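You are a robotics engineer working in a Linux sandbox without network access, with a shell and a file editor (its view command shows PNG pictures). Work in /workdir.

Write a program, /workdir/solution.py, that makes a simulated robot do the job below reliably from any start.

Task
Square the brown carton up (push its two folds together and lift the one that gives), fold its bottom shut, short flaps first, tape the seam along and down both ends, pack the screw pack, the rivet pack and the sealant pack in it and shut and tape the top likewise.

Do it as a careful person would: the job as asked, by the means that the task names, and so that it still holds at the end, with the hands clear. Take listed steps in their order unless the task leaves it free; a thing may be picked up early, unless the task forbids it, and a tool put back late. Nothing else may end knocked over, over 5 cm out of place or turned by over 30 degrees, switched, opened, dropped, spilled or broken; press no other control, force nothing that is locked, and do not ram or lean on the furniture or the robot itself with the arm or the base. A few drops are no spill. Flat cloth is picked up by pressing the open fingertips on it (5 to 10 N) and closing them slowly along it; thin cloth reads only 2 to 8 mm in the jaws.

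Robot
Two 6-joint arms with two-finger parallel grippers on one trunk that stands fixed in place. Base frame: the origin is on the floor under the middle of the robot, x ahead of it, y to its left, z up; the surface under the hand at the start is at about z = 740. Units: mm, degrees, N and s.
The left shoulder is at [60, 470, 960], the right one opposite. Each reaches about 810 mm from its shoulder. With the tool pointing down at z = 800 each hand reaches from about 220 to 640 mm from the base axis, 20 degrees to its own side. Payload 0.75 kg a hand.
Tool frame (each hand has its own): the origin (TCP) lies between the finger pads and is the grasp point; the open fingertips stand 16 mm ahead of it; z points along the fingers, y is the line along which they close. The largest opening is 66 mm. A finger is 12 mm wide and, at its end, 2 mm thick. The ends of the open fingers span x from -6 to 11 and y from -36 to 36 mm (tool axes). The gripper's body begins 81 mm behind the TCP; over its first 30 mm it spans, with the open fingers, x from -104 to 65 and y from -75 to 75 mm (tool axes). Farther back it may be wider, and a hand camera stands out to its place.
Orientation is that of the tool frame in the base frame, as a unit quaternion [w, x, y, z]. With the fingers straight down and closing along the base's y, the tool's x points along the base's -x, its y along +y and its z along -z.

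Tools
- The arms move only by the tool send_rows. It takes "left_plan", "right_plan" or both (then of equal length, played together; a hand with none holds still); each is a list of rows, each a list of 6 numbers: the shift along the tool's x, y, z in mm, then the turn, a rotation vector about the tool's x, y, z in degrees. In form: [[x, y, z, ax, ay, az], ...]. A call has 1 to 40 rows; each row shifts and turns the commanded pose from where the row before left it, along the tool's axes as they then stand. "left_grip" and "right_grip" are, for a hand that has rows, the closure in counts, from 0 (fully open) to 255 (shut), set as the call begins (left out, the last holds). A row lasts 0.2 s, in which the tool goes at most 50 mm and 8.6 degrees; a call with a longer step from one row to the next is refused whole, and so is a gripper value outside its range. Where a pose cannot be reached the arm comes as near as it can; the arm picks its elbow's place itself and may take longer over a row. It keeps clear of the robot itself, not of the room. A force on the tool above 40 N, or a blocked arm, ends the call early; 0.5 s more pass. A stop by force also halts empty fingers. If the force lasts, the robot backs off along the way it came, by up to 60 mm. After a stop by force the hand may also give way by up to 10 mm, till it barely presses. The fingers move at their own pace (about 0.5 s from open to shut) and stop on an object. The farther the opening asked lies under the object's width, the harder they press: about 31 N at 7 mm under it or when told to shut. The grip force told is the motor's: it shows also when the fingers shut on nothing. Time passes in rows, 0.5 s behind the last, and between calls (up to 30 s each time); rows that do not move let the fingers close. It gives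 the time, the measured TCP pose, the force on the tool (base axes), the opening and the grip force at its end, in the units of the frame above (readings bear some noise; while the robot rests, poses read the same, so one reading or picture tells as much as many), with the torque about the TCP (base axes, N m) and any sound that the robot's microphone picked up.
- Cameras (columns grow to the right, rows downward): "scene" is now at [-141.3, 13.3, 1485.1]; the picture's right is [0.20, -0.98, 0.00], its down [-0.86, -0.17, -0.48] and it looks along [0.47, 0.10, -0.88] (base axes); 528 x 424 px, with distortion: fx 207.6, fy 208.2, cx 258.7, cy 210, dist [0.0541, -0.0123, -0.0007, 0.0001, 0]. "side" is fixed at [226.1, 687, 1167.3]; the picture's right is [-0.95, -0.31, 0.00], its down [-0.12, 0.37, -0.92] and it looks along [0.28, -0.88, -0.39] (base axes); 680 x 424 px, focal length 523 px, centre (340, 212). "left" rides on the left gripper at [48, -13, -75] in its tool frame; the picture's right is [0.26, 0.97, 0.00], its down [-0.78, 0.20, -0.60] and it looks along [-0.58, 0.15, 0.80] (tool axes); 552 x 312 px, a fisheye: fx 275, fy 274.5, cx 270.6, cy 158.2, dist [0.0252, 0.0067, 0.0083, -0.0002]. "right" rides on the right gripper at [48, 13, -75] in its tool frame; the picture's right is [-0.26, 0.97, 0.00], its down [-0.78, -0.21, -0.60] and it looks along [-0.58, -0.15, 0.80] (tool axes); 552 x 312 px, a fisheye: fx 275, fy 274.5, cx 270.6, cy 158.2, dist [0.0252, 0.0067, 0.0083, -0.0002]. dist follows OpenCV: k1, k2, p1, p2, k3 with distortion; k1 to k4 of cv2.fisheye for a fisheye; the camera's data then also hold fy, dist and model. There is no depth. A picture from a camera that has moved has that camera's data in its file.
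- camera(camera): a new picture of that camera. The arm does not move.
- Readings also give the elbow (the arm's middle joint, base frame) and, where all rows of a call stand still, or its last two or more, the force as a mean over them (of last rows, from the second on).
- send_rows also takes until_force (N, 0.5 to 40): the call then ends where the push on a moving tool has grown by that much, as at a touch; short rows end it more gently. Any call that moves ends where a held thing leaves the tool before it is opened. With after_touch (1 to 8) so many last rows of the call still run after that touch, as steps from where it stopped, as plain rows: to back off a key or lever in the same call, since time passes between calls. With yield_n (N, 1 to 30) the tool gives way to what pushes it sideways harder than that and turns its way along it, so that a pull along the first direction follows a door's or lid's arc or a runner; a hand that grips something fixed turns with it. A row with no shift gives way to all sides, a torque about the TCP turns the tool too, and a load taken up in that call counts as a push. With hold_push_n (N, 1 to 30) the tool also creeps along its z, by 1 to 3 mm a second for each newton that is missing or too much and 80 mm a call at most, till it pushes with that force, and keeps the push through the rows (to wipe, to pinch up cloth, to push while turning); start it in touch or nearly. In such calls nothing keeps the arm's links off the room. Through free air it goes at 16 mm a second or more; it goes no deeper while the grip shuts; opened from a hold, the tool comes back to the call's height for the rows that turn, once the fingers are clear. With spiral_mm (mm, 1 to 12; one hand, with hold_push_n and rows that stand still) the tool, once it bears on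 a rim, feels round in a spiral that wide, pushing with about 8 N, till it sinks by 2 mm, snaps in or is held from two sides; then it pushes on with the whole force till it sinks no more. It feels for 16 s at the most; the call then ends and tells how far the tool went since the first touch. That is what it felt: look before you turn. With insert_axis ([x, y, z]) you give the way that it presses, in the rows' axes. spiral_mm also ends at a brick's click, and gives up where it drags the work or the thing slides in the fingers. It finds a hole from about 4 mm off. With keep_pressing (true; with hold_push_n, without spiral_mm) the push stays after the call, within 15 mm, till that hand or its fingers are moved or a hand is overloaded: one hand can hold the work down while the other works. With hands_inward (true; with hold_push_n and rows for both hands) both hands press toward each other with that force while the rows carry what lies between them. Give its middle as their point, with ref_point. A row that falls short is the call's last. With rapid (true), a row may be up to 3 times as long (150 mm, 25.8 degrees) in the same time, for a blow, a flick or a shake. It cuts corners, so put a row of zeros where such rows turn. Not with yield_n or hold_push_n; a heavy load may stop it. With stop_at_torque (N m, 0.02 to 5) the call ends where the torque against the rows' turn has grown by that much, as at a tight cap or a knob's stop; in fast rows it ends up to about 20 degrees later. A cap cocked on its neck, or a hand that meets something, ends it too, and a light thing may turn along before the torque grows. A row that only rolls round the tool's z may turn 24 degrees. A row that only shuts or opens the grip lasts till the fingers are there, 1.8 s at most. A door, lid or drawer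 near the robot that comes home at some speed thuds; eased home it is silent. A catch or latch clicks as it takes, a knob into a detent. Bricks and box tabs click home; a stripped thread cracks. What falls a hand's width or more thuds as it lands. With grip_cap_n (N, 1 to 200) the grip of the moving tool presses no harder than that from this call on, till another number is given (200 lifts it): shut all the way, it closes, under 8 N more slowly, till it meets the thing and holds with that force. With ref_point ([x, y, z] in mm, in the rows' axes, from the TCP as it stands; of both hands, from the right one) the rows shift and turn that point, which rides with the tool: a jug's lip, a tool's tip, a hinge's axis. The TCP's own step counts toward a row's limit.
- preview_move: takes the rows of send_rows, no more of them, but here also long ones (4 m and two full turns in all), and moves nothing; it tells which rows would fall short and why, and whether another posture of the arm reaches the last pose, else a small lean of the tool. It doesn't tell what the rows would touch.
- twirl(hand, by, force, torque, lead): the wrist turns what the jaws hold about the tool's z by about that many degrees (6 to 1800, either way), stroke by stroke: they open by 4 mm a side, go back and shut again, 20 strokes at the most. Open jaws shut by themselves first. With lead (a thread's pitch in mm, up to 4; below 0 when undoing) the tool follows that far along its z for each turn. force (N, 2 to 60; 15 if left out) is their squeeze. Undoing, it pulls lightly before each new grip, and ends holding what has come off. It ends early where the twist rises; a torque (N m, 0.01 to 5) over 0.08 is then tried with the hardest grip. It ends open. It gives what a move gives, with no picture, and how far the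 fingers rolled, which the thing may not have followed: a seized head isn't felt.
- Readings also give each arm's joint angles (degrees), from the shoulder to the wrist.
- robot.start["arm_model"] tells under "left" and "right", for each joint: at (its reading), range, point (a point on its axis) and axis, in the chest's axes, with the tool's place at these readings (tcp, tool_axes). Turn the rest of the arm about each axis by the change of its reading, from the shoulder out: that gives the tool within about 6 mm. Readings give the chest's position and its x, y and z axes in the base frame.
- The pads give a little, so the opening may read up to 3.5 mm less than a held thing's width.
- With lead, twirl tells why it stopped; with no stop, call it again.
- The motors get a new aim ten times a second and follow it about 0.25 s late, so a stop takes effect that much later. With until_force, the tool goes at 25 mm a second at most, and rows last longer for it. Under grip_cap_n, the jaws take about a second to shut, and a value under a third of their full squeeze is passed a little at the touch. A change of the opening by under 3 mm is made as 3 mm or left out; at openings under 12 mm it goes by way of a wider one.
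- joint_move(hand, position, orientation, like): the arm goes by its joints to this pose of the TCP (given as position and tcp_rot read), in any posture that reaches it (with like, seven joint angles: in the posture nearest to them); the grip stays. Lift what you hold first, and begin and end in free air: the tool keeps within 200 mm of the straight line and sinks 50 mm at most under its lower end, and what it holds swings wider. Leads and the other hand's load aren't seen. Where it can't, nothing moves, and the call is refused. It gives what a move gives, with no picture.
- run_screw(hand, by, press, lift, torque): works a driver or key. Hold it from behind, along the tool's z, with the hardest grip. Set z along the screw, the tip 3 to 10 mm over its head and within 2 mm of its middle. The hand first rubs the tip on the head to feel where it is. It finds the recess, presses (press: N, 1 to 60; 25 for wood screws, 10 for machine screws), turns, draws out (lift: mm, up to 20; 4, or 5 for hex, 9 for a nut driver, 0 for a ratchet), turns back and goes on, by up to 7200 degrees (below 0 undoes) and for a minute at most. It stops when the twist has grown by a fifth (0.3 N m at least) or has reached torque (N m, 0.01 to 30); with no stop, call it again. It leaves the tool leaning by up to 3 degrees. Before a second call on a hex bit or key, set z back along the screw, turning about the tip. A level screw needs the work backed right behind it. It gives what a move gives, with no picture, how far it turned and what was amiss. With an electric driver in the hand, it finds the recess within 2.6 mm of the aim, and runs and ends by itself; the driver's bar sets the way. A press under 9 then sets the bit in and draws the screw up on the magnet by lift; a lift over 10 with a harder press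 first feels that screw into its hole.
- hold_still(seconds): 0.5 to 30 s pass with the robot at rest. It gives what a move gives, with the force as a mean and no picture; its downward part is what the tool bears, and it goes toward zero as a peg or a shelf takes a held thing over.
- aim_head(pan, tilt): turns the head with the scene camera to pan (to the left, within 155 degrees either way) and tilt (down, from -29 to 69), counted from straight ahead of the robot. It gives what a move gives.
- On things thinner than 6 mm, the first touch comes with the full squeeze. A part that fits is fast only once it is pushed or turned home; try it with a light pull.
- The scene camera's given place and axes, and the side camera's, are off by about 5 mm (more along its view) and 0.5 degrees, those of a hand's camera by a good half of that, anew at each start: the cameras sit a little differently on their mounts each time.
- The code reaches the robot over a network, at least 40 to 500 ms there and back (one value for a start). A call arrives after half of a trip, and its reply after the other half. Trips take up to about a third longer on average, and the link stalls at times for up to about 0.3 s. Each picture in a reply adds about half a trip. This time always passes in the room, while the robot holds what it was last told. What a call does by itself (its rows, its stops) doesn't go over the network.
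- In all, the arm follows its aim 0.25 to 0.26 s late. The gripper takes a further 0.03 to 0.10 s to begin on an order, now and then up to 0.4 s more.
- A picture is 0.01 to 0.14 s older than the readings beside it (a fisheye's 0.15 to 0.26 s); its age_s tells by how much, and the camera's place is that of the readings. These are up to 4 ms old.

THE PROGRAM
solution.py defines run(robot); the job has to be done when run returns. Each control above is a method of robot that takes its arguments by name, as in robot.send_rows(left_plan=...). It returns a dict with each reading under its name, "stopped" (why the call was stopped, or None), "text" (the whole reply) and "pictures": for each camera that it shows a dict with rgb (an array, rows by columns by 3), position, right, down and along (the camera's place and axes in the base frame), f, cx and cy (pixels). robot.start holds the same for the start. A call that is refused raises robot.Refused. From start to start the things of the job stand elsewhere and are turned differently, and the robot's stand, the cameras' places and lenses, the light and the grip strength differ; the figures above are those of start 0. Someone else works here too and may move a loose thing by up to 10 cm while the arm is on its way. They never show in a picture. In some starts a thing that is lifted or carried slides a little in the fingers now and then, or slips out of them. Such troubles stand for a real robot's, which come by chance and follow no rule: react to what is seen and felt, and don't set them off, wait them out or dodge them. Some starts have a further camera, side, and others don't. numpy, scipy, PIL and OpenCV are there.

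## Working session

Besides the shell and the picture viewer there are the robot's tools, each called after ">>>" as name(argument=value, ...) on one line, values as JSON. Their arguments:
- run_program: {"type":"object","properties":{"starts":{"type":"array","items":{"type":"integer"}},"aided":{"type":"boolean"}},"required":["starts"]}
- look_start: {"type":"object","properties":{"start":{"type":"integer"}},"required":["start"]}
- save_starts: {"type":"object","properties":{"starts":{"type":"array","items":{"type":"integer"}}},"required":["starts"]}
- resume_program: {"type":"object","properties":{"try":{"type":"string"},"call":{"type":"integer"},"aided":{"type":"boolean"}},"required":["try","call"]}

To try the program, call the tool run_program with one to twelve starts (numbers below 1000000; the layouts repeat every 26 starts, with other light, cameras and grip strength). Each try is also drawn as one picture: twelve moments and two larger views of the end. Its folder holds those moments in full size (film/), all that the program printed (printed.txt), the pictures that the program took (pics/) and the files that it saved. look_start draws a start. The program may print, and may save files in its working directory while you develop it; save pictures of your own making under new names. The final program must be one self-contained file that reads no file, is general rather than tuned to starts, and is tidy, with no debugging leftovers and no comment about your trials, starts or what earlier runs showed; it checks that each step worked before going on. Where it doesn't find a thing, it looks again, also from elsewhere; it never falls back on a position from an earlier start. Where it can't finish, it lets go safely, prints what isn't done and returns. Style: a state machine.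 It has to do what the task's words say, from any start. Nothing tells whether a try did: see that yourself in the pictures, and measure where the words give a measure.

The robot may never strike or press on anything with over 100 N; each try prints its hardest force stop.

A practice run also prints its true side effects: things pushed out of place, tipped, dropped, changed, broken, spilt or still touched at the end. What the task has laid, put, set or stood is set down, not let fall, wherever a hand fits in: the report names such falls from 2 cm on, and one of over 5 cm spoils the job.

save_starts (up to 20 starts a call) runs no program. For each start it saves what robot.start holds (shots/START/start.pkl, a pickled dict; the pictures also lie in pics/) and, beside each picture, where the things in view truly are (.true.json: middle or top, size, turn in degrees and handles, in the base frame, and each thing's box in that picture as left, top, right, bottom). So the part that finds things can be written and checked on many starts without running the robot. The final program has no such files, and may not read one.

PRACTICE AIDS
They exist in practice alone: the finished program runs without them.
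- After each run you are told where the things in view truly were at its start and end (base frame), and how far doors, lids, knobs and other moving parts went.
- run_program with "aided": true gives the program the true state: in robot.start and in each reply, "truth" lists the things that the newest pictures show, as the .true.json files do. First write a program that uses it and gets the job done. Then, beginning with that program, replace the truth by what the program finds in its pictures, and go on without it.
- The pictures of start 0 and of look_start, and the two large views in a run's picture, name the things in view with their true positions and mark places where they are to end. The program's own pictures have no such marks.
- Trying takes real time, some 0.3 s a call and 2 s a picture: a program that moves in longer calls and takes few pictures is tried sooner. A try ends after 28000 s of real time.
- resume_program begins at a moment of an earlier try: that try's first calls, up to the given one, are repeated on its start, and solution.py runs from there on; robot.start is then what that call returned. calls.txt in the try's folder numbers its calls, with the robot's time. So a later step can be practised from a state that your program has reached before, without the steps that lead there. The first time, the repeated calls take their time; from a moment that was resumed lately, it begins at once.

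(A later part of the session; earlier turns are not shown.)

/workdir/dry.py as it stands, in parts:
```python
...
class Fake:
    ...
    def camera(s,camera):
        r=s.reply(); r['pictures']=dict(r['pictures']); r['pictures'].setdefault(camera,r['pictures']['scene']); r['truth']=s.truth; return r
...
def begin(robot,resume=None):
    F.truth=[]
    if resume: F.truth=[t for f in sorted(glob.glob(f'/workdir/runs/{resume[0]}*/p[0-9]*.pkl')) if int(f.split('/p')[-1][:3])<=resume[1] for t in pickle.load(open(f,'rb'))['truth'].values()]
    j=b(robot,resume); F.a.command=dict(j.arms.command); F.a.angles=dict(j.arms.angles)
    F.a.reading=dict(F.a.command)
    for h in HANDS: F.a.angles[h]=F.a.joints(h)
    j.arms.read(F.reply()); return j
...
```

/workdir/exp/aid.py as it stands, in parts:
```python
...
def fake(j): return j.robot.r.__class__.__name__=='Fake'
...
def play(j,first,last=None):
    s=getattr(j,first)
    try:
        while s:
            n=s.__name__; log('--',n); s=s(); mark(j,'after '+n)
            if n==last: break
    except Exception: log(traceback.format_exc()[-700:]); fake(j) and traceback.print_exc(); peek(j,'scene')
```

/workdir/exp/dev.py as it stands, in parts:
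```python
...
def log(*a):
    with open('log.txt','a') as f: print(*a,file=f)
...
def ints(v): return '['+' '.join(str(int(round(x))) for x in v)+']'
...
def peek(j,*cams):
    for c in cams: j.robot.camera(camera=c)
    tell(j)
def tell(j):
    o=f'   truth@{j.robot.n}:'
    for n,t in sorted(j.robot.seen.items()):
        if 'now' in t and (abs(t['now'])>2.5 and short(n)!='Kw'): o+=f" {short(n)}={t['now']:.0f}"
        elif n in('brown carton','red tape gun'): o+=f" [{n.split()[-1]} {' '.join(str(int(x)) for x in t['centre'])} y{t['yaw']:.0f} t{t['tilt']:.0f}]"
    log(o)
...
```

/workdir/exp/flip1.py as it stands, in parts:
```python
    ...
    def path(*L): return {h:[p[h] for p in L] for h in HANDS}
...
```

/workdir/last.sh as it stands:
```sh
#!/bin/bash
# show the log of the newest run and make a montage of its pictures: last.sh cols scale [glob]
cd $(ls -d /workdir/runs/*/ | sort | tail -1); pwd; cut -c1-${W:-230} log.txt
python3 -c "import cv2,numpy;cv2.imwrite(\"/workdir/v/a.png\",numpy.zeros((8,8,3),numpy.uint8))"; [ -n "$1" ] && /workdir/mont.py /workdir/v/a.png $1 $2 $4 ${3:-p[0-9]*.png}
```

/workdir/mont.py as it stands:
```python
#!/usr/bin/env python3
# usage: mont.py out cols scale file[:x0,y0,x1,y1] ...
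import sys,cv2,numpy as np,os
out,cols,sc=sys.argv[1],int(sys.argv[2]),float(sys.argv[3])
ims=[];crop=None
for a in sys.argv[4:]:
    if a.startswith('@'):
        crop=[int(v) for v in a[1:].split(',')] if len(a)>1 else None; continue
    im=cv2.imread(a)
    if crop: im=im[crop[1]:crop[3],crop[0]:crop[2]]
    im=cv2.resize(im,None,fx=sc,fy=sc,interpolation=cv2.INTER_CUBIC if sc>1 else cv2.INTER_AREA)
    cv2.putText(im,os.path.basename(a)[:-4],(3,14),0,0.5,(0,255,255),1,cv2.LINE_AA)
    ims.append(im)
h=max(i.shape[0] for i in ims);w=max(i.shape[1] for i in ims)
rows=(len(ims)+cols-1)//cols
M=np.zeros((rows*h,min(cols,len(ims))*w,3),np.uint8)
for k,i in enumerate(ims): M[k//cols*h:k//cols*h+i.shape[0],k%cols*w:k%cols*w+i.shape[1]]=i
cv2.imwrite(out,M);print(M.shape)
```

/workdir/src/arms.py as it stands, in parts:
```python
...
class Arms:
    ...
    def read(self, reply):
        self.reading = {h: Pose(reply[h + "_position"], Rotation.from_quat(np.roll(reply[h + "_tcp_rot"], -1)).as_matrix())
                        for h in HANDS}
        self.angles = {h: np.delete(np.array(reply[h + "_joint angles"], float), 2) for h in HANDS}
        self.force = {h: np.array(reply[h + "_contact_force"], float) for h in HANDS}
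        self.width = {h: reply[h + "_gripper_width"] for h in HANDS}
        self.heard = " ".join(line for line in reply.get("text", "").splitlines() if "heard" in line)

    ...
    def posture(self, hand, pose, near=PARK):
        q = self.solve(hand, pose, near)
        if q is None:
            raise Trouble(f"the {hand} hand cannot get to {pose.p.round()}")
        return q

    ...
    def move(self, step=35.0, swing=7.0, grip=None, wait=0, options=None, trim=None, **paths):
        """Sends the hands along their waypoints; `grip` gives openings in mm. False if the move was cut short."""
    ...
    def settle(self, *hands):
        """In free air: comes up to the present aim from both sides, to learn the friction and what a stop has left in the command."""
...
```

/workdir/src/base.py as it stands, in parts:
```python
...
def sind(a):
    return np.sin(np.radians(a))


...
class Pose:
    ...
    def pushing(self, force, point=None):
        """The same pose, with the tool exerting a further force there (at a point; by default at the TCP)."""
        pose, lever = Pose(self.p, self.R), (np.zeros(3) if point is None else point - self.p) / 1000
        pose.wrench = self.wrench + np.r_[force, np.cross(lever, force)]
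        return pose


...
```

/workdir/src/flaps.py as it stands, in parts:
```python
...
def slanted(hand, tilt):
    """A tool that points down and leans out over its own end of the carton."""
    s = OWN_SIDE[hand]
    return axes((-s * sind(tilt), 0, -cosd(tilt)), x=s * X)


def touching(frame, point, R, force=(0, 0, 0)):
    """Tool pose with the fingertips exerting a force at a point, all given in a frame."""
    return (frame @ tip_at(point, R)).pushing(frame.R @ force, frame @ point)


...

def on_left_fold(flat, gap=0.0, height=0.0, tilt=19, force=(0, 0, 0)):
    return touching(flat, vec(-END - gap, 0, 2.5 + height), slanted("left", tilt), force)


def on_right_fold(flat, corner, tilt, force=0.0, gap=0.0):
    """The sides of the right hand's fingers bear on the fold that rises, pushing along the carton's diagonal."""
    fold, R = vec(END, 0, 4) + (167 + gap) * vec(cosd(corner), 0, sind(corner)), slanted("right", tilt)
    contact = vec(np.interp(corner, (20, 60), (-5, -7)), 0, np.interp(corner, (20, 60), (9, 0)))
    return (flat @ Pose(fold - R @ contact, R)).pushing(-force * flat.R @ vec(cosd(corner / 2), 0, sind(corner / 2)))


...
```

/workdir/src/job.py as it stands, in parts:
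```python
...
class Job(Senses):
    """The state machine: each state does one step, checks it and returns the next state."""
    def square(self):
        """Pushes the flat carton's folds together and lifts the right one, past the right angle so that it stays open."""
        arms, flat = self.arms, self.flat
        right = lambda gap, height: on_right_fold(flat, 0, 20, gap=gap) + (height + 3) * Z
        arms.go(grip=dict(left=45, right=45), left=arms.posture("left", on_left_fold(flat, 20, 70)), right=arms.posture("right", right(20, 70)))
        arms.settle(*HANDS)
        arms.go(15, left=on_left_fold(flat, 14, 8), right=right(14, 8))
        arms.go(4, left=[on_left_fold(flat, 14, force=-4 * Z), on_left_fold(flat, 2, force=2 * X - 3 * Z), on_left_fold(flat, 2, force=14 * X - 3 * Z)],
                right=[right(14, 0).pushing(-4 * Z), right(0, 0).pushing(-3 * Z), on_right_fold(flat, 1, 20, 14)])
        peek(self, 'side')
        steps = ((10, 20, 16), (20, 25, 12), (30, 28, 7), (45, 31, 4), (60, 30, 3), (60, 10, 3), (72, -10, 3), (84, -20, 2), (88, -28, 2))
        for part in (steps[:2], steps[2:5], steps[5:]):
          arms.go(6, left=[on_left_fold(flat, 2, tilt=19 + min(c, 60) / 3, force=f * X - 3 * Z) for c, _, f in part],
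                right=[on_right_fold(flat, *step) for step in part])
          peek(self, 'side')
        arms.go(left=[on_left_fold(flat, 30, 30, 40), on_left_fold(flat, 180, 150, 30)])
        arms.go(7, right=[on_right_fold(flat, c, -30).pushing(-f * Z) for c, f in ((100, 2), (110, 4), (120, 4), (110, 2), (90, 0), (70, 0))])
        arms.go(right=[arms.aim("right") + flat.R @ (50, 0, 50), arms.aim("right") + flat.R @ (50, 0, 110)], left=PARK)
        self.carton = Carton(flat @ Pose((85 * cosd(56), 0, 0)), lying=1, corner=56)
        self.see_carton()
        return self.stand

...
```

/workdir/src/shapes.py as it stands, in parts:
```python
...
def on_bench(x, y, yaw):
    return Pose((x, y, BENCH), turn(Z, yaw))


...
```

```bash
cd /workdir && cut -c1-260 runs/012*/log.txt | head -30; cut -c1-260 runs/011*/log.txt | head -24; ./mont.py v/a.png 2 0.8 runs/050*/p039_side.png runs/050*/p041_side.png runs/012*/p039_side.png runs/012*/p041_side.png
```

```text
#34 t71 L[422 9 878] e[0 3 2] a1 F[-6 7 0] w44.8 R[425 -453 881] e[1 3 5] a1 F[0 0 2] w44.8
#35 t72 L[424 -5 770] e[1 4 2] a0 F[-6 8 1] w44.8 R[426 -453 773] e[1 3 5] a1 F[1 -1 2] w44.8
#36 t74 L[425 -6 757] e[2 3 6] a0 F[-7 8 5] w45.2 R[425 -453 758] e[1 4 6] a1 F[-5 -1 12] w45.2
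#37 t78 L[439 -21 757] e[15 21 4] a2 F[-14 27 13] w46.4 R[431 -446 758] e[7 -43 5] a3 F[-5 -27 14] w46.0
#38 t81 R[430 -443 782] e[5 -41 -4] a4 F[2 -20 -2] w44.8
   truth@39: Kbf=0 Ktf=0 Kw=170 [carton 435 -148 742 y-91 t0] ftf=0 lbf=0 ltf=0 lw=10 [gun 446 -568 769 y16 t0] rbf=-0 rtf=-0 rw=10
#40 t82 L[442 -17 758] e[19 17 5] a1 F[2 10 13] w46.0 R[427 -437 806] e[3 -33 -3] a3 F[0 -19 2] w44.8
   truth@41: Kbf=0 Ktf=0 Kw=161 [carton 436 -147 742 y-91 t0] fbf=0 ftf=0 lbf=0 ltf=0 lw=19 [gun 446 -568 769 y16 t0] rbf=-0 rw=19
#42 t85 L[441 -15 758] e[18 10 6] a2 F[6 3 6] w44.8 R[425 -426 832] e[1 -21 -4] a2 F[-1 -11 1] w44.8
   truth@43: Kbf=0 Ktf=0 Kw=151 [carton 435 -147 743 y-92 t1] fbf=0 ftf=0 lbf=0 ltf=0 lw=29 [gun 446 -568 769 y16 t0] rbf=-0 rw=29
#44 t87 L[439 -13 758] e[16 5 6] a2 F[8 -3 4] w44.1 R[423 -401 866] e[-1 -10 -5] a2 F[1 -5 -1] w45.2
   truth@45: Kbf=0 Ktf=0 Kw=136 [carton 433 -146 743 y-92 t1] fbf=0 ftf=0 lbf=0 ltf=0 lw=44 rbf=-0 rtf=-0 rw=44
#46 t90 L[439 -11 758] e[16 5 7] a2 F[8 -1 3] w44.5 R[423 -364 892] e[-1 -7 -5] a1 F[0 -4 -1] w45.2
   truth@47: Kbf=0 Ktf=0 Kw=120 [carton 432 -145 744 y-92 t1] fbf=0 ftf=0 lbf=0 ltf=0 lw=60 rbf=-0 rtf=-0 rw=60
== checkpoint 48 
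   truth@51: Kbf=0 Ktf=0 Kw=119 [carton 432 -145 744 y-92 t1] fbf=0 ftf=0 lbf=0 ltf=0 lw=61 [gun 446 -568 769 y16 t0] rbf=-0 rtf=-0 rw=61
#34 t71 L[422 9 878] e[0 3 2] a1 F[-6 7 0] w44.8 R[425 -453 881] e[1 3 5] a1 F[0 0 2] w44.8
#35 t72 L[424 -5 770] e[1 4 2] a0 F[-6 8 1] w44.8 R[426 -453 773] e[1 3 5] a1 F[1 -1 2] w44.8
#36 t74 L[425 -6 757] e[2 3 6] a0 F[-7 8 5] w45.2 R[425 -453 758] e[1 4 6] a1 F[-5 -1 12] w45.2
#37 t76 L[427 -21 757] e[5 4 4] a0 F[-6 8 3] w44.8 R[426 -452 758] e[2 -21 5] a1 F[-3 -12 12] w46.4
   truth@38: Kbf=0 Ktf=0 Kw=178 [carton 426 -149 742 y-89 t0] fbf=0 ftf=0 lbf=0 ltf=0 lw=2 [gun 446 -568 769 y16 t0] rbf=-0 rw=2
#39 t78 L[433 -21 757] e[10 12 4] a1 F[-10 19 8] w45.2 R[429 -446 758] e[4 -29 5] a2 F[-4 -20 16] w46.4
   truth@40: Kbf=0 Ktf=0 Kw=178 [carton 429 -149 742 y-90 t0] fbf=0 ftf=0 lbf=0 ltf=0 lw=2 [gun 446 -568 769 y16 t0] rbf=-0 rw=2
#41 t80 L[440 -19 757] e[17 22 4] a2 F[-13 27 13] w46.4 R[431 -445 758] e[6 -42 5] a4 F[-8 -26 14] w45.6
   truth@42: Kbf=0 Ktf=0 Kw=178 [carton 435 -147 742 y-90 t0] fbf=0 ftf=0 lbf=0 ltf=0 lw=2 [gun 446 -568 769 y16 t0] rbf=-0 rw=2
#43 t81 R[430 -445 759] e[6 -42 -3] a4 F[-2 -24 -1] w44.8
   truth@44: Kbf=0 Ktf=0 Kw=178 [carton 436 -147 742 y-90 t0] fbf=0 ftf=0 lbf=0 ltf=0 lw=2 [gun 446 -568 769 y16 t0] rbf=-0 rw=2
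#45 t83 R[429 -444 765] e[5 -41 -6] a4 F[2 -22 -3] w44.8
   truth@46: Kbf=0 Ktf=0 Kw=176 [carton 436 -146 742 y-91 t0] ftf=0 lbf=0 ltf=0 lw=4 [gun 446 -568 769 y16 t0] rbf=-0 rtf=-0 rw=4
#47 t85 R[430 -442 782] e[6 -39 -4] a4 F[2 -22 -2] w44.8
   truth@48: Kbf=0 Ktf=0 Kw=170 [carton 437 -146 742 y-91 t0] ftf=0 lbf=0 ltf=0 lw=10 [gun 446 -568 769 y16 t0] rbf=-0 rtf=-0 rw=10
   truth@50: Kbf=0 Ktf=0 Kw=170 [carton 437 -146 742 y-91 t0] ftf=0 lbf=0 ltf=0 lw=10 [gun 446 -568 769 y16 t0] rbf=-0 rtf=-0 rw=10
(678, 1088, 3)
```

View /workdir/v/a.png

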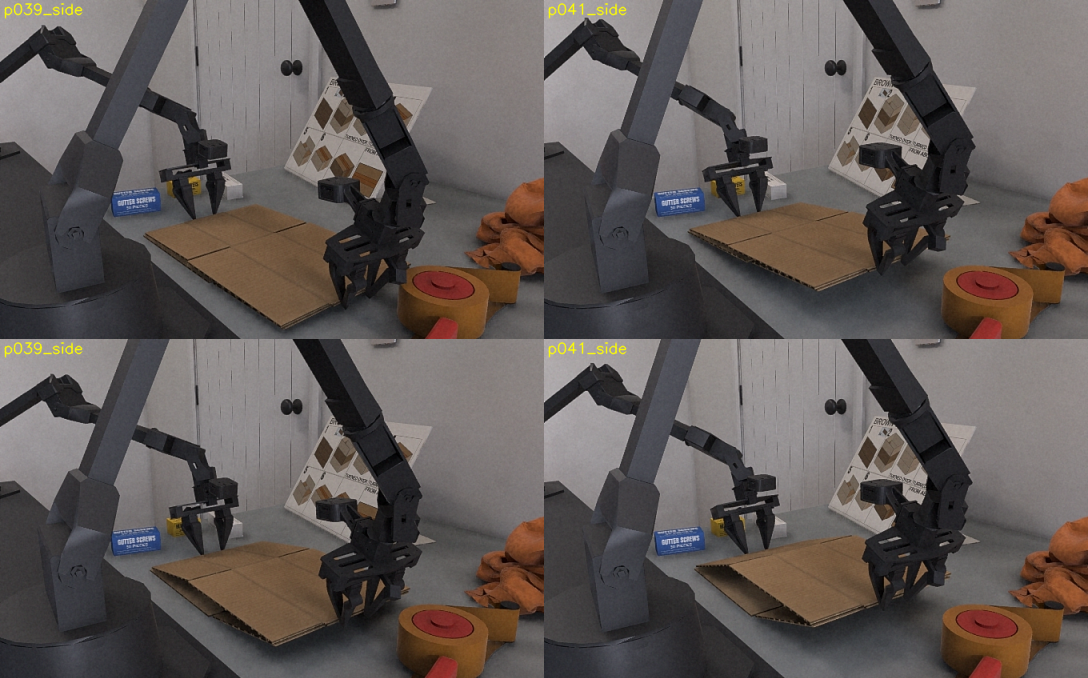

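```bash
cd /workdir && cat > solution.py <<'E'
import sys; sys.path.insert(0,'/workdir/exp')
from aid import *
def run(robot):
    j=begin(robot,('010',33)); a=j.arms; a.unsettled=set(HANDS); C=j.flat
    def P(h,tilt,gap,z,F=(0,0,0)):
        R=slanted(h,tilt); p=vec(-120-gap if h=='left' else 290+gap,0,z+12*sind(tilt))
        return (C@Pose(p-R@vec(-2,0,16),R)).pushing(C.R@F,C@p)
    a.go(grip=dict(left=45,right=45),**{h:a.posture(h,P(h,15,15,60)) for h in HANDS}); a.settle(*HANDS)
    for lt,rt,rz,F in ((23,10,2,12),(23,10,2,20),(23,24,2,20),(10,10,2,20),(32,10,2,20),(23,30,5,12),(23,0,2,12),(16,10,2,12),(23,10,2,8)):
        log('>>',lt,rt,rz,F); j.robot.quiet=True
        a.move(10,left=P('left',lt,8,10),right=P('right',rt,8,10))
        a.move(4,left=[P('left',lt,8,0,-3*Z),P('left',lt,0,0,3*X-3*Z),P('left',lt,0,0,F*X-3*Z)],right=[P('right',rt,8,rz),P('right',rt,0,rz),P('right',rt,0,rz,-F*X)])
        j.robot.quiet=False
        a.move(3,left=P('left',lt,0,0,F*X-3*Z),right=P('right',rt,0,rz+18,-F*X)); peek(j,'scene'); j.robot.quiet=True
        a.move(5,left=[P('left',lt,0,0,F*X-3*Z),P('left',lt,0,2),P('left',lt,12,10)],right=[P('right',rt,0,rz,-F*X),P('right',rt,0,rz),P('right',rt,12,10)])
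        j.robot.camera(camera='scene')
        if not fake(j): t=j.robot.seen['brown carton']; C=on_bench(t['centre'][0]-3,t['centre'][1],t['yaw'])
E
./dry.py
```

```text
dry ok, time 86
```

>>> resume_program(try="010_start75", call=33, aided=true)

```text
start 75: the program crashed; ended at 141 s after 45 calls; force stops 0; side effects: parcel gun is still touched; picture: runs/051_start75/film.png
truly, at the start (base frame, mm): brown carton middle [426.0, -145.0, 742.0], turned -90.0 degrees; screw pack middle [327.0, 110.0, 760.0], turned -103.0 degrees; brown carton inside top [382.0, -145.0, 828.0], turned -90.0 degrees; rivet pack middle [467.0, 156.0, 758.0], turned -95.0 degrees; sealant pack middle [556.0, 111.0, 757.0], turned -10.0 degrees; brown carton left wall middle [426.0, -110.0, 749.0], turned to 2.0 degrees (shut 90.0, open 0.0); brown carton left bottom flap middle [336.0, -110.0, 749.0], turned to 0.0 degrees (shut 90.0, open 0.0); brown carton front bottom flap middle [333.0, -145.0, 742.0], turned to 0.0 degrees (shut 90.0, open 0.0); brown carton back wall middle [427.0, -315.0, 752.0], turned to 178.0 degrees (shut 90.0, open 0.0); brown carton back bottom flap middle [334.0, -315.0, 752.0], turned to 0.0 degrees (shut 90.0, open 0.0); brown carton left top flap middle [516.0, -109.0, 749.0], turned to 0.0 degrees (shut 90.0, open 0.0); brown carton front top flap middle [520.0, -144.0, 742.0], turned to 0.0 degrees (shut 90.0, open 0.0); brown carton right bottom flap middle [338.0, -350.0, 745.0], turned to -0.0 degrees (shut 90.0, open 0.0); brown carton right wall middle [428.0, -350.0, 745.0], turned to 2.0 degrees (shut 90.0, open 0.0); brown carton back top flap middle [521.0, -314.0, 752.0], turned to 0.0 degrees (shut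 90.0, open 0.0); brown carton right top flap middle [517.0, -349.0, 745.0], turned to -0.0 degrees (shut 90.0, open 0.0)
truly, at the end (base frame, mm): brown carton middle [427.0, -203.0, 742.0], turned -90.0 degrees; screw pack middle [327.0, 110.0, 760.0], turned -103.0 degrees; brown carton inside top [382.0, -203.0, 828.0], turned -90.0 degrees; rivet pack middle [467.0, 156.0, 758.0], turned -95.0 degrees; sealant pack middle [556.0, 111.0, 757.0], turned -10.0 degrees; red tape gun middle [452.0, -592.0, 769.0], turned 13.0 degrees; brown carton right wall middle [426.0, -408.0, 745.0], turned to 2.0 degrees (shut 90.0, open 0.0); brown carton left wall middle [427.0, -168.0, 749.0], turned to 2.0 degrees (shut 90.0, open 0.0); brown carton right top flap middle [516.0, -408.0, 745.0], turned to 0.3 degrees (shut 90.0, open 0.0); brown carton back wall middle [426.0, -373.0, 752.0], turned to 178.0 degrees (shut 90.0, open 0.0); brown carton right bottom flap middle [336.0, -408.0, 745.0], turned to 0.0 degrees (shut 90.0, open 0.0); brown carton left bottom flap middle [337.0, -167.0, 749.0], turned to 0.0 degrees (shut 90.0, open 0.0); brown carton left top flap middle [517.0, -168.0, 749.0], turned to -0.1 degrees (shut 90.0, open 0.0); brown carton back top flap middle [520.0, -373.0, 752.0], turned to 0.0 degrees (shut 90.0, open 0.0); brown carton back bottom flap middle [333.0, -372.0, 752.0], turned to 0.0 degrees (shut 90.0, open 0.0); brown carton front bottom flap middle [333.0, -203.0, 742.0], turned to 0.1 degrees (shut 90.0, open 0.0)
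truly, parts that move: brown carton left wall turns from 90 (shut) to 0 (open) degrees: 2 at the start, 2 to 8.5 on the way, 2 at the end; brown carton left bottom flap turns from 90 (shut) to 0 (open) degrees: 0 at the start, 0 to 0 on the way, 0 at the end; brown carton front bottom flap turns from 90 (shut) to 0 (open) degrees: 0 at the start, 0 to 0.1 on the way, 0.1 at the end; brown carton back wall turns from 90 (shut) to 0 (open) degrees: 178 at the start, 171.5 to 178 on the way, 178 at the end; brown carton back bottom flap turns from 90 (shut) to 0 (open) degrees: 0 at the start, 0 to 0 on the way, 0 at the end; brown carton left top flap turns from 90 (shut) to 0 (open) degrees: 0 at the start, -0.1 to 0 on the way, -0.1 at the end; brown carton front top flap turns from 90 (shut) to 0 (open) degrees: 0 at the start, 0 to 0.4 on the way, 0.4 at the end; brown carton right bottom flap turns from 90 (shut) to 0 (open) degrees: -0 at the start, -0 to -0 on the way, 0 at the end
Traceback (most recent call last):
  File "solution.py", line 11, in run
    a.move(10,left=P('left',lt,8,10),right=P('right',rt,8,10))
    ~~~~~~^^^^^^^^^^^^^^^^^^^^^^^^^^^^^^^^^^^^^^^^^^^^^^^^^^^^
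  File "/workdir/exp/dev.py", line 28, in _logged
    P=a.robot; P.ex=[]; ok=_move(a,*p,**k); o=f"#{P.n} t{P.clock:.0f}"
                           ~~~~~^^^^^^^^^^
  File "/workdir/src/arms.py", line 107, in move
    lines, ends = self.plan({h: p if isinstance(p, list) else [p] for h, p in paths.items()}, step, swing, trim or {})
                  ~~~~~~~~~^^^^^^^^^^^^^^^^^^^^^^^^^^^^^^^^^^^^^^^^^^^^^^^^^^^^^^^^^^^^^^^^^^^^^^^^^^^^^^^^^^^^^^^^^^^
  File "/workdir/src/arms.py", line 95, in plan
    for h, rows in self.leg(now, goals, step, swing).items():
                   ~~~~~~~~^^^^^^^^^^^^^^^^^^^^^^^^^
  File "/workdir/src/arms.py", line 77, in leg
    raise Trouble(f"the {h} hand cannot get to {goal.p.round()}")
dev.Trouble: the left hand cannot get to [424. -69. 768.]
```

```bash
cd /workdir && ./last.sh | sed 's/\[gun.*//'
```

```text
/workdir/runs/051_start75
#34 t71 L[421 -5 814] e[-2 -1 -4] a1 F[-6 7 2] w45 R[421 -453 814] e[-3 3 -4] a1 F[0 0 2] w45
#35 t73 L[423 -2 813] e[0 2 -5] a0 F[-7 8 1] w45 R[422 -453 816] e[-2 4 -2] a1 F[-4 0 2] w45
#36 t74 L[419 -5 815] e[-4 0 -3] a1 F[7 -9 -3] w45 R[423 -453 818] e[-1 3 0] a1 F[4 -1 -2] w45
>> 23 10 2 12
#39 t81 L[425 -16 758] e[2 1 -1] a0 F[-8 20 7] w45 R[421 -441 777] e[-4 -1 0] a1 F[0 -11 -3] w45
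   truth@40: [carton 427 -145 748 y-90 t3] 
>> 23 10 2 20
#45 t90 L[421 -21 758] e[-3 -4 -1] a1 F[-6 25 3] w45 R[421 -443 777] e[-3 -4 0] a1 F[1 -21 -3] w45
   truth@46: [carton 429 -149 742 y-91 t0] lw=8 
>> 23 24 2 20
#51 t100 L[437 -19 758] e[2 0 -1] a0 F[-7 28 4] w45 R[418 -444 778] e[-1 1 -1] a0 F[3 -19 -2] w45
   truth@52: [carton 434 -147 748 y-92 t3] 
>> 10 10 2 20
#57 t109 L[439 -21 757] e[4 1 -1] a1 F[5 16 5] w45 R[418 -441 778] e[-2 1 0] a0 F[0 -18 -2] w45
   truth@58: [carton 432 -147 742 y-92 t0] lw=8 
>> 32 10 2 20
#63 t120 L[440 -17 760] e[4 -1 1] a1 F[-2 24 6] w45 R[411 -440 776] e[-3 0 -2] a0 F[2 -21 -4] w45
   truth@64: [carton 432 -146 747 y-93 t2] 
>> 23 30 5 12
#69 t129 L[407 -47 760] e[-29 -29 2] a3 F[-4 4 1] w45 R[415 -423 784] e[0 22 2] a2 F[3 -1 -4] w45
   truth@70: [carton 413 -180 742 y-87 t0] 
>> 23 0 2 12
#75 t138 L[430 -74 758] e[8 2 -1] a1 F[5 6 5] w45 R[425 -496 778] e[3 0 2] a1 F[3 -11 -3] w45
   truth@76: [carton 426 -203 746 y-90 t2] 
>> 16 10 2 12
```

```bash
cd /workdir && python3 - <<'E'
s=open('solution.py').read()
s=s[:s.index('    for lt,rt')]+'''    for lt,rt in ((19,10),(13,10),(19,0),(13,0),(19,-10),(19,15),(25,0),(19,45)):
        j.robot.quiet=True; rz=1 if rt<30 else -1; F=10
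        a.move(10,left=P('left',lt,8,10),right=P('right',rt,8,10))
        a.move(4,left=[P('left',lt,8,0,-3*Z),P('left',lt,0,0,3*X-3*Z),P('left',lt,0,0,F*X-3*Z)],right=[P('right',rt,8,rz),P('right',rt,0,rz),P('right',rt,0,rz,-F*X),P('right',rt,0,rz+14,-F*X)])
        for F in (12,14,16,18,20,23,26):
            a.move(3,left=P('left',lt,0,0,F*X-3*Z),right=P('right',rt,0,rz+14,-F*X)); j.robot.camera(camera='scene')
            if fake(j) or j.robot.seen['left wall']['now']>3: break
        log('>>',lt,rt,F,*[ints(a.force[h]) for h in HANDS]); tell(j)
        a.move(5,left=[P('left',lt,0,0,10*X-3*Z),P('left',lt,0,0,10*X-3*Z),P('left',lt,0,2),P('left',lt,12,10)],right=[P('right',rt,0,rz+14,-10*X),P('right',rt,0,rz,-10*X),P('right',rt,0,rz),P('right',rt,12,10)])
        j.robot.camera(camera='scene')
        if not fake(j): t=j.robot.seen['brown carton']; C=on_bench(t['centre'][0]-3,t['centre'][1],t['yaw']); log('   rest',j.robot.seen['left wall']['now'])
'''
open('solution.py','w').write(s)
E
./dry.py
```

```text
dry ok, time 71
```

>>> resume_program(try="010_start75", call=33, aided=true)

```text
start 75: the program crashed; ended at 110 s after 37 calls; force stops 0; side effects: parcel back is still touched; picture: runs/052_start75/film.png
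truly, at the start (base frame, mm): brown carton middle [426.0, -145.0, 742.0], turned -90.0 degrees; screw pack middle [327.0, 110.0, 760.0], turned -103.0 degrees; brown carton inside top [382.0, -145.0, 828.0], turned -90.0 degrees; rivet pack middle [467.0, 156.0, 758.0], turned -95.0 degrees; sealant pack middle [556.0, 111.0, 757.0], turned -10.0 degrees; brown carton left wall middle [426.0, -110.0, 749.0], turned to 2.0 degrees (shut 90.0, open 0.0); brown carton left bottom flap middle [336.0, -110.0, 749.0], turned to 0.0 degrees (shut 90.0, open 0.0); brown carton front bottom flap middle [333.0, -145.0, 742.0], turned to 0.0 degrees (shut 90.0, open 0.0); brown carton back wall middle [427.0, -315.0, 752.0], turned to 178.0 degrees (shut 90.0, open 0.0); brown carton back bottom flap middle [334.0, -315.0, 752.0], turned to 0.0 degrees (shut 90.0, open 0.0); brown carton left top flap middle [516.0, -109.0, 749.0], turned to 0.0 degrees (shut 90.0, open 0.0); brown carton front top flap middle [520.0, -144.0, 742.0], turned to 0.0 degrees (shut 90.0, open 0.0); brown carton right bottom flap middle [338.0, -350.0, 745.0], turned to -0.0 degrees (shut 90.0, open 0.0); brown carton right wall middle [428.0, -350.0, 745.0], turned to 2.0 degrees (shut 90.0, open 0.0); brown carton back top flap middle [521.0, -314.0, 752.0], turned to 0.0 degrees (shut 90.0, open 0.0); brown carton right top flap middle [517.0, -349.0, 745.0], turned to -0.0 degrees (shut 90.0, open 0.0)
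truly, at the end (base frame, mm): brown carton middle [403.0, -214.0, 746.0], turned -82.0 degrees; screw pack middle [327.0, 110.0, 760.0], turned -103.0 degrees; brown carton inside top [359.0, -223.0, 833.0], turned -82.0 degrees; rivet pack middle [467.0, 156.0, 758.0], turned -95.0 degrees; sealant pack middle [556.0, 111.0, 757.0], turned -10.0 degrees; brown carton right wall middle [432.0, -417.0, 742.0], turned to 2.0 degrees (shut 90.0, open 0.0); brown carton back wall middle [427.0, -382.0, 750.0], turned to 178.0 degrees (shut 90.0, open 0.0); brown carton right bottom flap middle [343.0, -429.0, 742.0], turned to 0.1 degrees (shut 90.0, open 0.0); brown carton back bottom flap middle [334.0, -395.0, 750.0], turned to 0.0 degrees (shut 90.0, open 0.0); brown carton right top flap middle [521.0, -404.0, 742.0], turned to 0.0 degrees (shut 90.0, open 0.0); red tape gun middle [446.0, -569.0, 769.0], turned 16.0 degrees; brown carton back top flap middle [520.0, -369.0, 750.0], turned to 0.1 degrees (shut 90.0, open 0.0); brown carton left top flap middle [487.0, -166.0, 754.0], turned to 0.1 degrees (shut 90.0, open 0.0); brown carton left wall middle [398.0, -179.0, 754.0], turned to 2.0 degrees (shut 90.0, open 0.0); brown carton front top flap middle [496.0, -200.0, 746.0], turned to 0.1 degrees (shut 90.0, open 0.0); brown carton left bottom flap middle [309.0, -192.0, 754.0], turned to 0.0 degrees (shut 90.0, open 0.0)
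truly, parts that move: brown carton left wall turns from 90 (shut) to 0 (open) degrees: 2 at the start, 2 to 7.2 on the way, 2 at the end; brown carton left bottom flap turns from 90 (shut) to 0 (open) degrees: 0 at the start, 0 to 0 on the way, 0 at the end; brown carton front bottom flap turns from 90 (shut) to 0 (open) degrees: 0 at the start, 0 to 0.4 on the way, 0.3 at the end; brown carton back wall turns from 90 (shut) to 0 (open) degrees: 178 at the start, 172.8 to 178 on the way, 178 at the end; brown carton back bottom flap turns from 90 (shut) to 0 (open) degrees: 0 at the start, 0 to 0 on the way, 0 at the end; brown carton left top flap turns from 90 (shut) to 0 (open) degrees: 0 at the start, 0 to 0.1 on the way, 0.1 at the end; brown carton front top flap turns from 90 (shut) to 0 (open) degrees: 0 at the start, 0 to 0.2 on the way, 0.1 at the end; brown carton right bottom flap turns from 90 (shut) to 0 (open) degrees: -0 at the start, -0 to 0.1 on the way, 0.1 at the end
Traceback (most recent call last):
  File "solution.py", line 11, in run
    a.move(10,left=P('left',lt,8,10),right=P('right',rt,8,10))
    ~~~~~~^^^^^^^^^^^^^^^^^^^^^^^^^^^^^^^^^^^^^^^^^^^^^^^^^^^^
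  File "/workdir/exp/dev.py", line 28, in _logged
    P=a.robot; P.ex=[]; ok=_move(a,*p,**k); o=f"#{P.n} t{P.clock:.0f}"
                           ~~~~~^^^^^^^^^^
  File "/workdir/src/arms.py", line 107, in move
    lines, ends = self.plan({h: p if isinstance(p, list) else [p] for h, p in paths.items()}, step, swing, trim or {})
                  ~~~~~~~~~^^^^^^^^^^^^^^^^^^^^^^^^^^^^^^^^^^^^^^^^^^^^^^^^^^^^^^^^^^^^^^^^^^^^^^^^^^^^^^^^^^^^^^^^^^^
  File "/workdir/src/arms.py", line 95, in plan
    for h, rows in self.leg(now, goals, step, swing).items():
                   ~~~~~~~~^^^^^^^^^^^^^^^^^^^^^^^^^
  File "/workdir/src/arms.py", line 77, in leg
    raise Trouble(f"the {h} hand cannot get to {goal.p.round()}")
dev.Trouble: the left hand cannot get to [381. -82. 768.]
```

```bash
cd /workdir && ./last.sh | sed 's/\[gun.*//'
```

```text
/workdir/runs/052_start75
#34 t71 L[421 -5 814] e[-2 -1 -4] a1 F[-6 7 2] w45 R[421 -453 814] e[-3 3 -4] a1 F[0 0 2] w45
#35 t73 L[423 -2 813] e[0 2 -5] a0 F[-7 8 1] w45 R[422 -453 816] e[-2 4 -2] a1 F[-4 0 2] w45
#36 t74 L[417 -4 815] e[-5 0 -3] a1 F[4 -5 -3] w45 R[423 -453 817] e[-1 3 -1] a1 F[4 -1 -3] w45
>> 19 10 16 [-8 22 3] [2 -15 -3]
   truth@44: [carton 427 -146 742 y-90 t0] lw=7 
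   rest 2.0
>> 13 10 12 [-8 22 5] [2 -13 -2]
   truth@50: [carton 429 -149 742 y-90 t0] lw=7 
   rest 2.0
>> 19 0 26 [0 0 -1] [0 0 -2]
   truth@68: [carton 413 -185 742 y-84 t0]
   rest 2.0
```

```bash
cd /workdir
python3 - <<'E'
s=open('src/flaps.py').read()
s=s.replace('''def on_left_fold(flat, gap=0.0, height=0.0, tilt=19, force=(0, 0, 0)):
    return touching(flat, vec(-END - gap, 0, 2.5 + height), slanted("left", tilt), force)''','''def on_left_fold(flat, gap=0.0, height=0.0, tilt=13, force=(0, 0, 0)):
    return touching(flat, vec(-END - 3 - gap, 0, 7 * sind(tilt) + height), slanted("left", tilt), force)''')
open('src/flaps.py','w').write(s)
s=open('src/job.py').read()
a=s.index('        right = lambda gap'); b=s.index('        arms.go(left=[on_left_fold(flat, 30')
s=s[:a]+'''        beside = lambda gap, height: dict(left=on_left_fold(flat, gap, height), right=on_right_fold(flat, 2, 11, gap=gap) + height * Z)
        arms.go(grip=dict(left=45, right=45), **{h: arms.posture(h, pose) for h, pose in beside(16, 70).items()})
        arms.settle(*HANDS)
        arms.go(15, **beside(12, 8))
        arms.go(4, left=[on_left_fold(flat, 12, force=-3 * Z), on_left_fold(flat, force=3 * X - 3 * Z)], right=[beside(g, 0)["right"] for g in (12, 0)])

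        def lift(step, *stages):
            arms.go(step, left=[on_left_fold(flat, tilt=13 + min(c, 60) / 2.5, force=f * X - 3 * Z) for c, _, f in stages],
                    right=[on_right_fold(flat, *stage) for stage in stages])
            peek(self, 'side')
            return np.linalg.norm(arms.at("left") @ FINGERTIP - arms.at("right") @ vec(-5, 0, 7))

        span = lift(4, (2, 11, 10), (2, 11, 18))
        shrunk = span - lift(5, (6, 12, 18), (12, 18, 17), (22, 25, 12), (36, 28, 7))
        log(span, shrunk)
        lift(7, (48, 30, 4), (60, 25, 3), (62, 10, 3), (72, -10, 3), (84, -20, 2), (88, -28, 2))
'''+s[b:]
open('src/job.py','w').write(s)
E
cat > solution.py <<'E'
import sys; sys.path.insert(0,'/workdir/exp')
from aid import *
def run(robot):
    j=begin(robot,('010',33)); j.arms.unsettled=set(HANDS); Job.fold_left=None
    play(j,'square')
E
./dry.py
```

```text
dry ok, time 55
```

>>> resume_program(try="010_start75", call=33, aided=true)

```text
start 75: the program ran to its end; ended at 114 s after 19 calls; force stops 0; side effects: none; picture: runs/053_start75/film.png
truly, at the start (base frame, mm): brown carton middle [426.0, -145.0, 742.0], turned -90.0 degrees; screw pack middle [327.0, 110.0, 760.0], turned -103.0 degrees; brown carton inside top [382.0, -145.0, 828.0], turned -90.0 degrees; rivet pack middle [467.0, 156.0, 758.0], turned -95.0 degrees; sealant pack middle [556.0, 111.0, 757.0], turned -10.0 degrees; brown carton left wall middle [426.0, -110.0, 749.0], turned to 2.0 degrees (shut 90.0, open 0.0); brown carton left bottom flap middle [336.0, -110.0, 749.0], turned to 0.0 degrees (shut 90.0, open 0.0); brown carton front bottom flap middle [333.0, -145.0, 742.0], turned to 0.0 degrees (shut 90.0, open 0.0); brown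 carton back wall middle [427.0, -315.0, 752.0], turned to 178.0 degrees (shut 90.0, open 0.0); brown carton back bottom flap middle [334.0, -315.0, 752.0], turned to 0.0 degrees (shut 90.0, open 0.0); brown carton left top flap middle [516.0, -109.0, 749.0], turned to 0.0 degrees (shut 90.0, open 0.0); brown carton front top flap middle [520.0, -144.0, 742.0], turned to 0.0 degrees (shut 90.0, open 0.0); brown carton right bottom flap middle [338.0, -350.0, 745.0], turned to -0.0 degrees (shut 90.0, open 0.0); brown carton right wall middle [428.0, -350.0, 745.0], turned to 2.0 degrees (shut 90.0, open 0.0); brown carton back top flap middle [521.0, -314.0, 752.0], turned to 0.0 degrees (shut 90.0, open 0.0); brown carton right top flap middle [517.0, -349.0, 745.0], turned to -0.0 degrees (shut 90.0, open 0.0)
truly, at the end (base frame, mm): brown carton middle [431.0, -138.0, 742.0], turned -90.0 degrees; screw pack middle [327.0, 110.0, 760.0], turned -103.0 degrees; brown carton inside top [386.0, -138.0, 828.0], turned -90.0 degrees; rivet pack middle [467.0, 156.0, 758.0], turned -95.0 degrees; sealant pack middle [556.0, 111.0, 757.0], turned -10.0 degrees; brown carton back bottom flap middle [337.0, -249.0, 874.0], turned to 0.0 degrees (shut 90.0, open 0.0); brown carton right bottom flap middle [341.0, -315.0, 807.0], turned to -0.0 degrees (shut 90.0, open 0.0); brown carton back wall middle [431.0, -249.0, 874.0], turned to 130.8 degrees (shut 90.0, open 0.0); brown carton right wall middle [431.0, -315.0, 807.0], turned to 49.2 degrees (shut 90.0, open 0.0); brown carton front bottom flap middle [337.0, -139.0, 742.0], turned to 0.1 degrees (shut 90.0, open 0.0); brown carton left bottom flap middle [341.0, -73.0, 809.0], turned to -0.0 degrees (shut 90.0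, open 0.0); brown carton back top flap middle [525.0, -249.0, 874.0], turned to 0.0 degrees (shut 90.0, open 0.0); brown carton right top flap middle [521.0, -315.0, 807.0], turned to 0.3 degrees (shut 90.0, open 0.0); brown carton left wall middle [430.0, -72.0, 809.0], turned to 49.2 degrees (shut 90.0, open 0.0); brown carton front top flap middle [524.0, -138.0, 742.0], turned to 0.6 degrees (shut 90.0, open 0.0); brown carton left top flap middle [520.0, -72.0, 809.0], turned to -0.2 degrees (shut 90.0, open 0.0)
truly, parts that move: brown carton left wall turns from 90 (shut) to 0 (open) degrees: 2 at the start, 2 to 86.3 on the way, 49.2 at the end; brown carton left bottom flap turns from 90 (shut) to 0 (open) degrees: 0 at the start, 0 to 0 on the way, -0 at the end; brown carton front bottom flap turns from 90 (shut) to 0 (open) degrees: 0 at the start, 0 to 0.2 on the way, 0.1 at the end; brown carton back wall turns from 90 (shut) to 0 (open) degrees: 178 at the start, 93.7 to 178 on the way, 130.8 at the end; brown carton back bottom flap turns from 90 (shut) to 0 (open) degrees: 0 at the start, 0 to 0 on the way, 0 at the end; brown carton left top flap turns from 90 (shut) to 0 (open) degrees: 0 at the start, -0.2 to 0 on the way, -0.2 at the end; brown carton front top flap turns from 90 (shut) to 0 (open) degrees: 0 at the start, 0 to 0.6 on the way, 0.6 at the end; brown carton right bottom flap turns from 90 (shut) to 0 (open) degrees: -0 at the start, -0 to -0 on the way, -0 at the end
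```

```bash
cd /workdir && ./last.sh 3 0.55 "p*side.png" | sed 's/\[gun[^]]*\]//'
```

```text
/workdir/runs/053_start75
-- square
#34 t71 L[421 -5 824] e[-1 -1 -4] a1 F[-7 7 1] w45 R[421 -453 824] e[-3 3 -4] a1 F[0 0 3] w45
#35 t73 L[424 -1 824] e[1 3 -4] a0 F[-7 9 0] w45 R[423 -453 826] e[-2 3 -2] a1 F[-4 0 2] w45
#36 t74 L[418 -3 824] e[-4 1 -4] a1 F[5 -7 -2] w45 R[422 -455 828] e[-2 2 0] a1 F[5 -1 -2] w45
#37 t76 L[420 -5 760] e[-3 3 -6] a2 F[-7 8 1] w45 R[424 -452 765] e[0 1 -1] a0 F[2 0 2] w45
#38 t78 L[425 -22 757] e[2 -2 -1] a0 F[-8 11 6] w45 R[424 -451 757] e[0 -10 -1] a1 F[-3 -6 13] w44
#39 t80 L[419 -26 757] e[-3 -6 -1] a1 F[8 5 2] w45 R[423 -450 757] e[-1 -10 -1] a1 F[-5 -22 12] w44
   truth@40: [carton 429 -153 742 y-90 t0] 
#41 t85 L[422 -15 758] e[-1 1 -1] a1 F[4 4 1] w45 R[425 -417 845] e[1 -7 0] a1 F[-2 -10 1] w45
   truth@42: [carton 428 -145 743 y-90 t1] lw=35 rw=35
417.2832621537863 15.471390553388119
#43 t91 L[424 -11 758] e[1 2 -1] a0 F[3 1 -2] w45 R[427 -290 920] e[3 -11 6] a2 F[-7 -10 14] w46
   truth@44: [carton 430 -145 745 y-90 t1] lw=85 rw=85
#45 t94 L[421 164 912] e[-1 -1 3] a1 F[7 -3 -1] w45
#46 t102 R[426 -332 903] e[3 -2 -2] a1 F[4 4 -1] w45
#47 t106 L[369 475 1176] e[-5 5 1] a2 F[1 0 -2] w45 R[425 -381 1012] e[1 -1 -2] a1 F[0 1 -4] w45
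   truth@48: [carton 431 -138 742 y-90 t0] lw=49  rw=49
      carton [428 -194] y-90 moved [1 5] -0
== checkpoint 49 after square
-- stand
#50 t112 R[267 -276 983] e[2 -2 -1] a1 F[1 3 -2] w36
#51 t114 R[268 -274 891] e[0 0 0] a0 F[-1 0 3] w36 right hand out of reach, : row 8 (row 8: the arm would meet the robot's body; short by 12.0 mm and 0.0 degrees)
Traceback (most recent call last):
  File "/workdir/exp/aid.py", line 24, in play
    n=s.__name__; log('--',n); s=s(); mark(j,'after '+n)
                                 ~^^
  File "/workdir/src/job.py", line 43, in stand
    arms.go(15, right=[edge(low) + (4 * Z - 80 * inward), edge(low), held])
    ~~~~~~~^^^^^^^^^^^^^^^^^^^^^^^^^^^^^^^^^^^^^^^^^^^^^^^^^^^^^^^^^^^^^^^^
  File "/workdir/src/arms.py", line 134, in go
    raise Trouble("an arm was stopped on its way")
dev.Trouble: an arm was stopped on its way

   truth@52: [carton 431 -138 742 y-90 t0] lw=49 rw=49
(233, 1122, 3)
```

```bash
cd /workdir && ls runs/053*/film; cut -c1-200 runs/014*/log.txt | sed 's/[Kflr][bt]f=-\?0 //g;s/\[gun[^]]*\]//' | head -26
```

```text
00_64s.png
01_71s.png
02_78s.png
03_78s.png
04_85s.png
05_91s.png
06_102s.png
07_107s.png
08_114s.png
09_114s.png
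10_114s.png
11_114s.png
#49 t93 R[423 -367 890] e[-1 -7 -2] a1 F[-3 -3 -1] w44.8
   truth@50: Kw=121 [carton 432 -145 744 y-92 t1] lw=59  rw=59
#51 t95 R[423 -334 910] e[-1 -7 1] a1 F[-4 -4 -1] w44.8
   truth@52: Kw=110 [carton 433 -145 745 y-92 t1] lw=70 rw=70
#53 t98 R[423 -298 920] e[0 -7 2] a1 F[-4 -5 -1] w44.8
   truth@54: Kw=98 [carton 432 -146 745 y-92 t1] lw=83  rw=82
#55 t99 R[425 -285 921] e[2 -6 8] a1 F[-5 -5 5] w44.8
   truth@56: Kw=93 [carton 432 -146 745 y-92 t1] lw=87  rw=87
#57 t102 L[423 157 902] e[1 -3 -4] a0 F[6 -3 -2] w44.8
   truth@58: Kw=94 [carton 432 -145 742 y-91 t0] lw=86  rw=86
== checkpoint 59 
#60 t105 R[426 -249 920] e[3 -5 9] a1 F[-3 -5 5] w45.2
   truth@61: Kw=82 [carton 432 -145 742 y-91 t0] lw=98  rw=98
#62 t107 R[427 -219 913] e[4 -2 10] a1 F[-3 -3 6] w45.2
   truth@63: Kw=72 [carton 432 -145 742 y-91 t0] lw=108  rw=108
#64 t108 R[425 -191 900] e[2 0 9] a1 F[-4 -3 4] w45.2
   truth@65: Kw=60 [carton 429 -149 742 y-92 t0] lw=120  rw=120
#66 t114 R[426 -332 914] e[2 -1 7] a1 F[2 -1 9] w44.8
   truth@67: Kw=107 [carton 430 -155 742 y-92 t1] ftf=1 lw=73 rw=73
#68 t116 R[424 -377 953] e[1 4 -4] a1 F[5 4 -1] w44.8
   truth@69: Kw=124 [carton 430 -155 742 y-92 t0] ftf=1 lw=56  rw=56
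== checkpoint 70 
```

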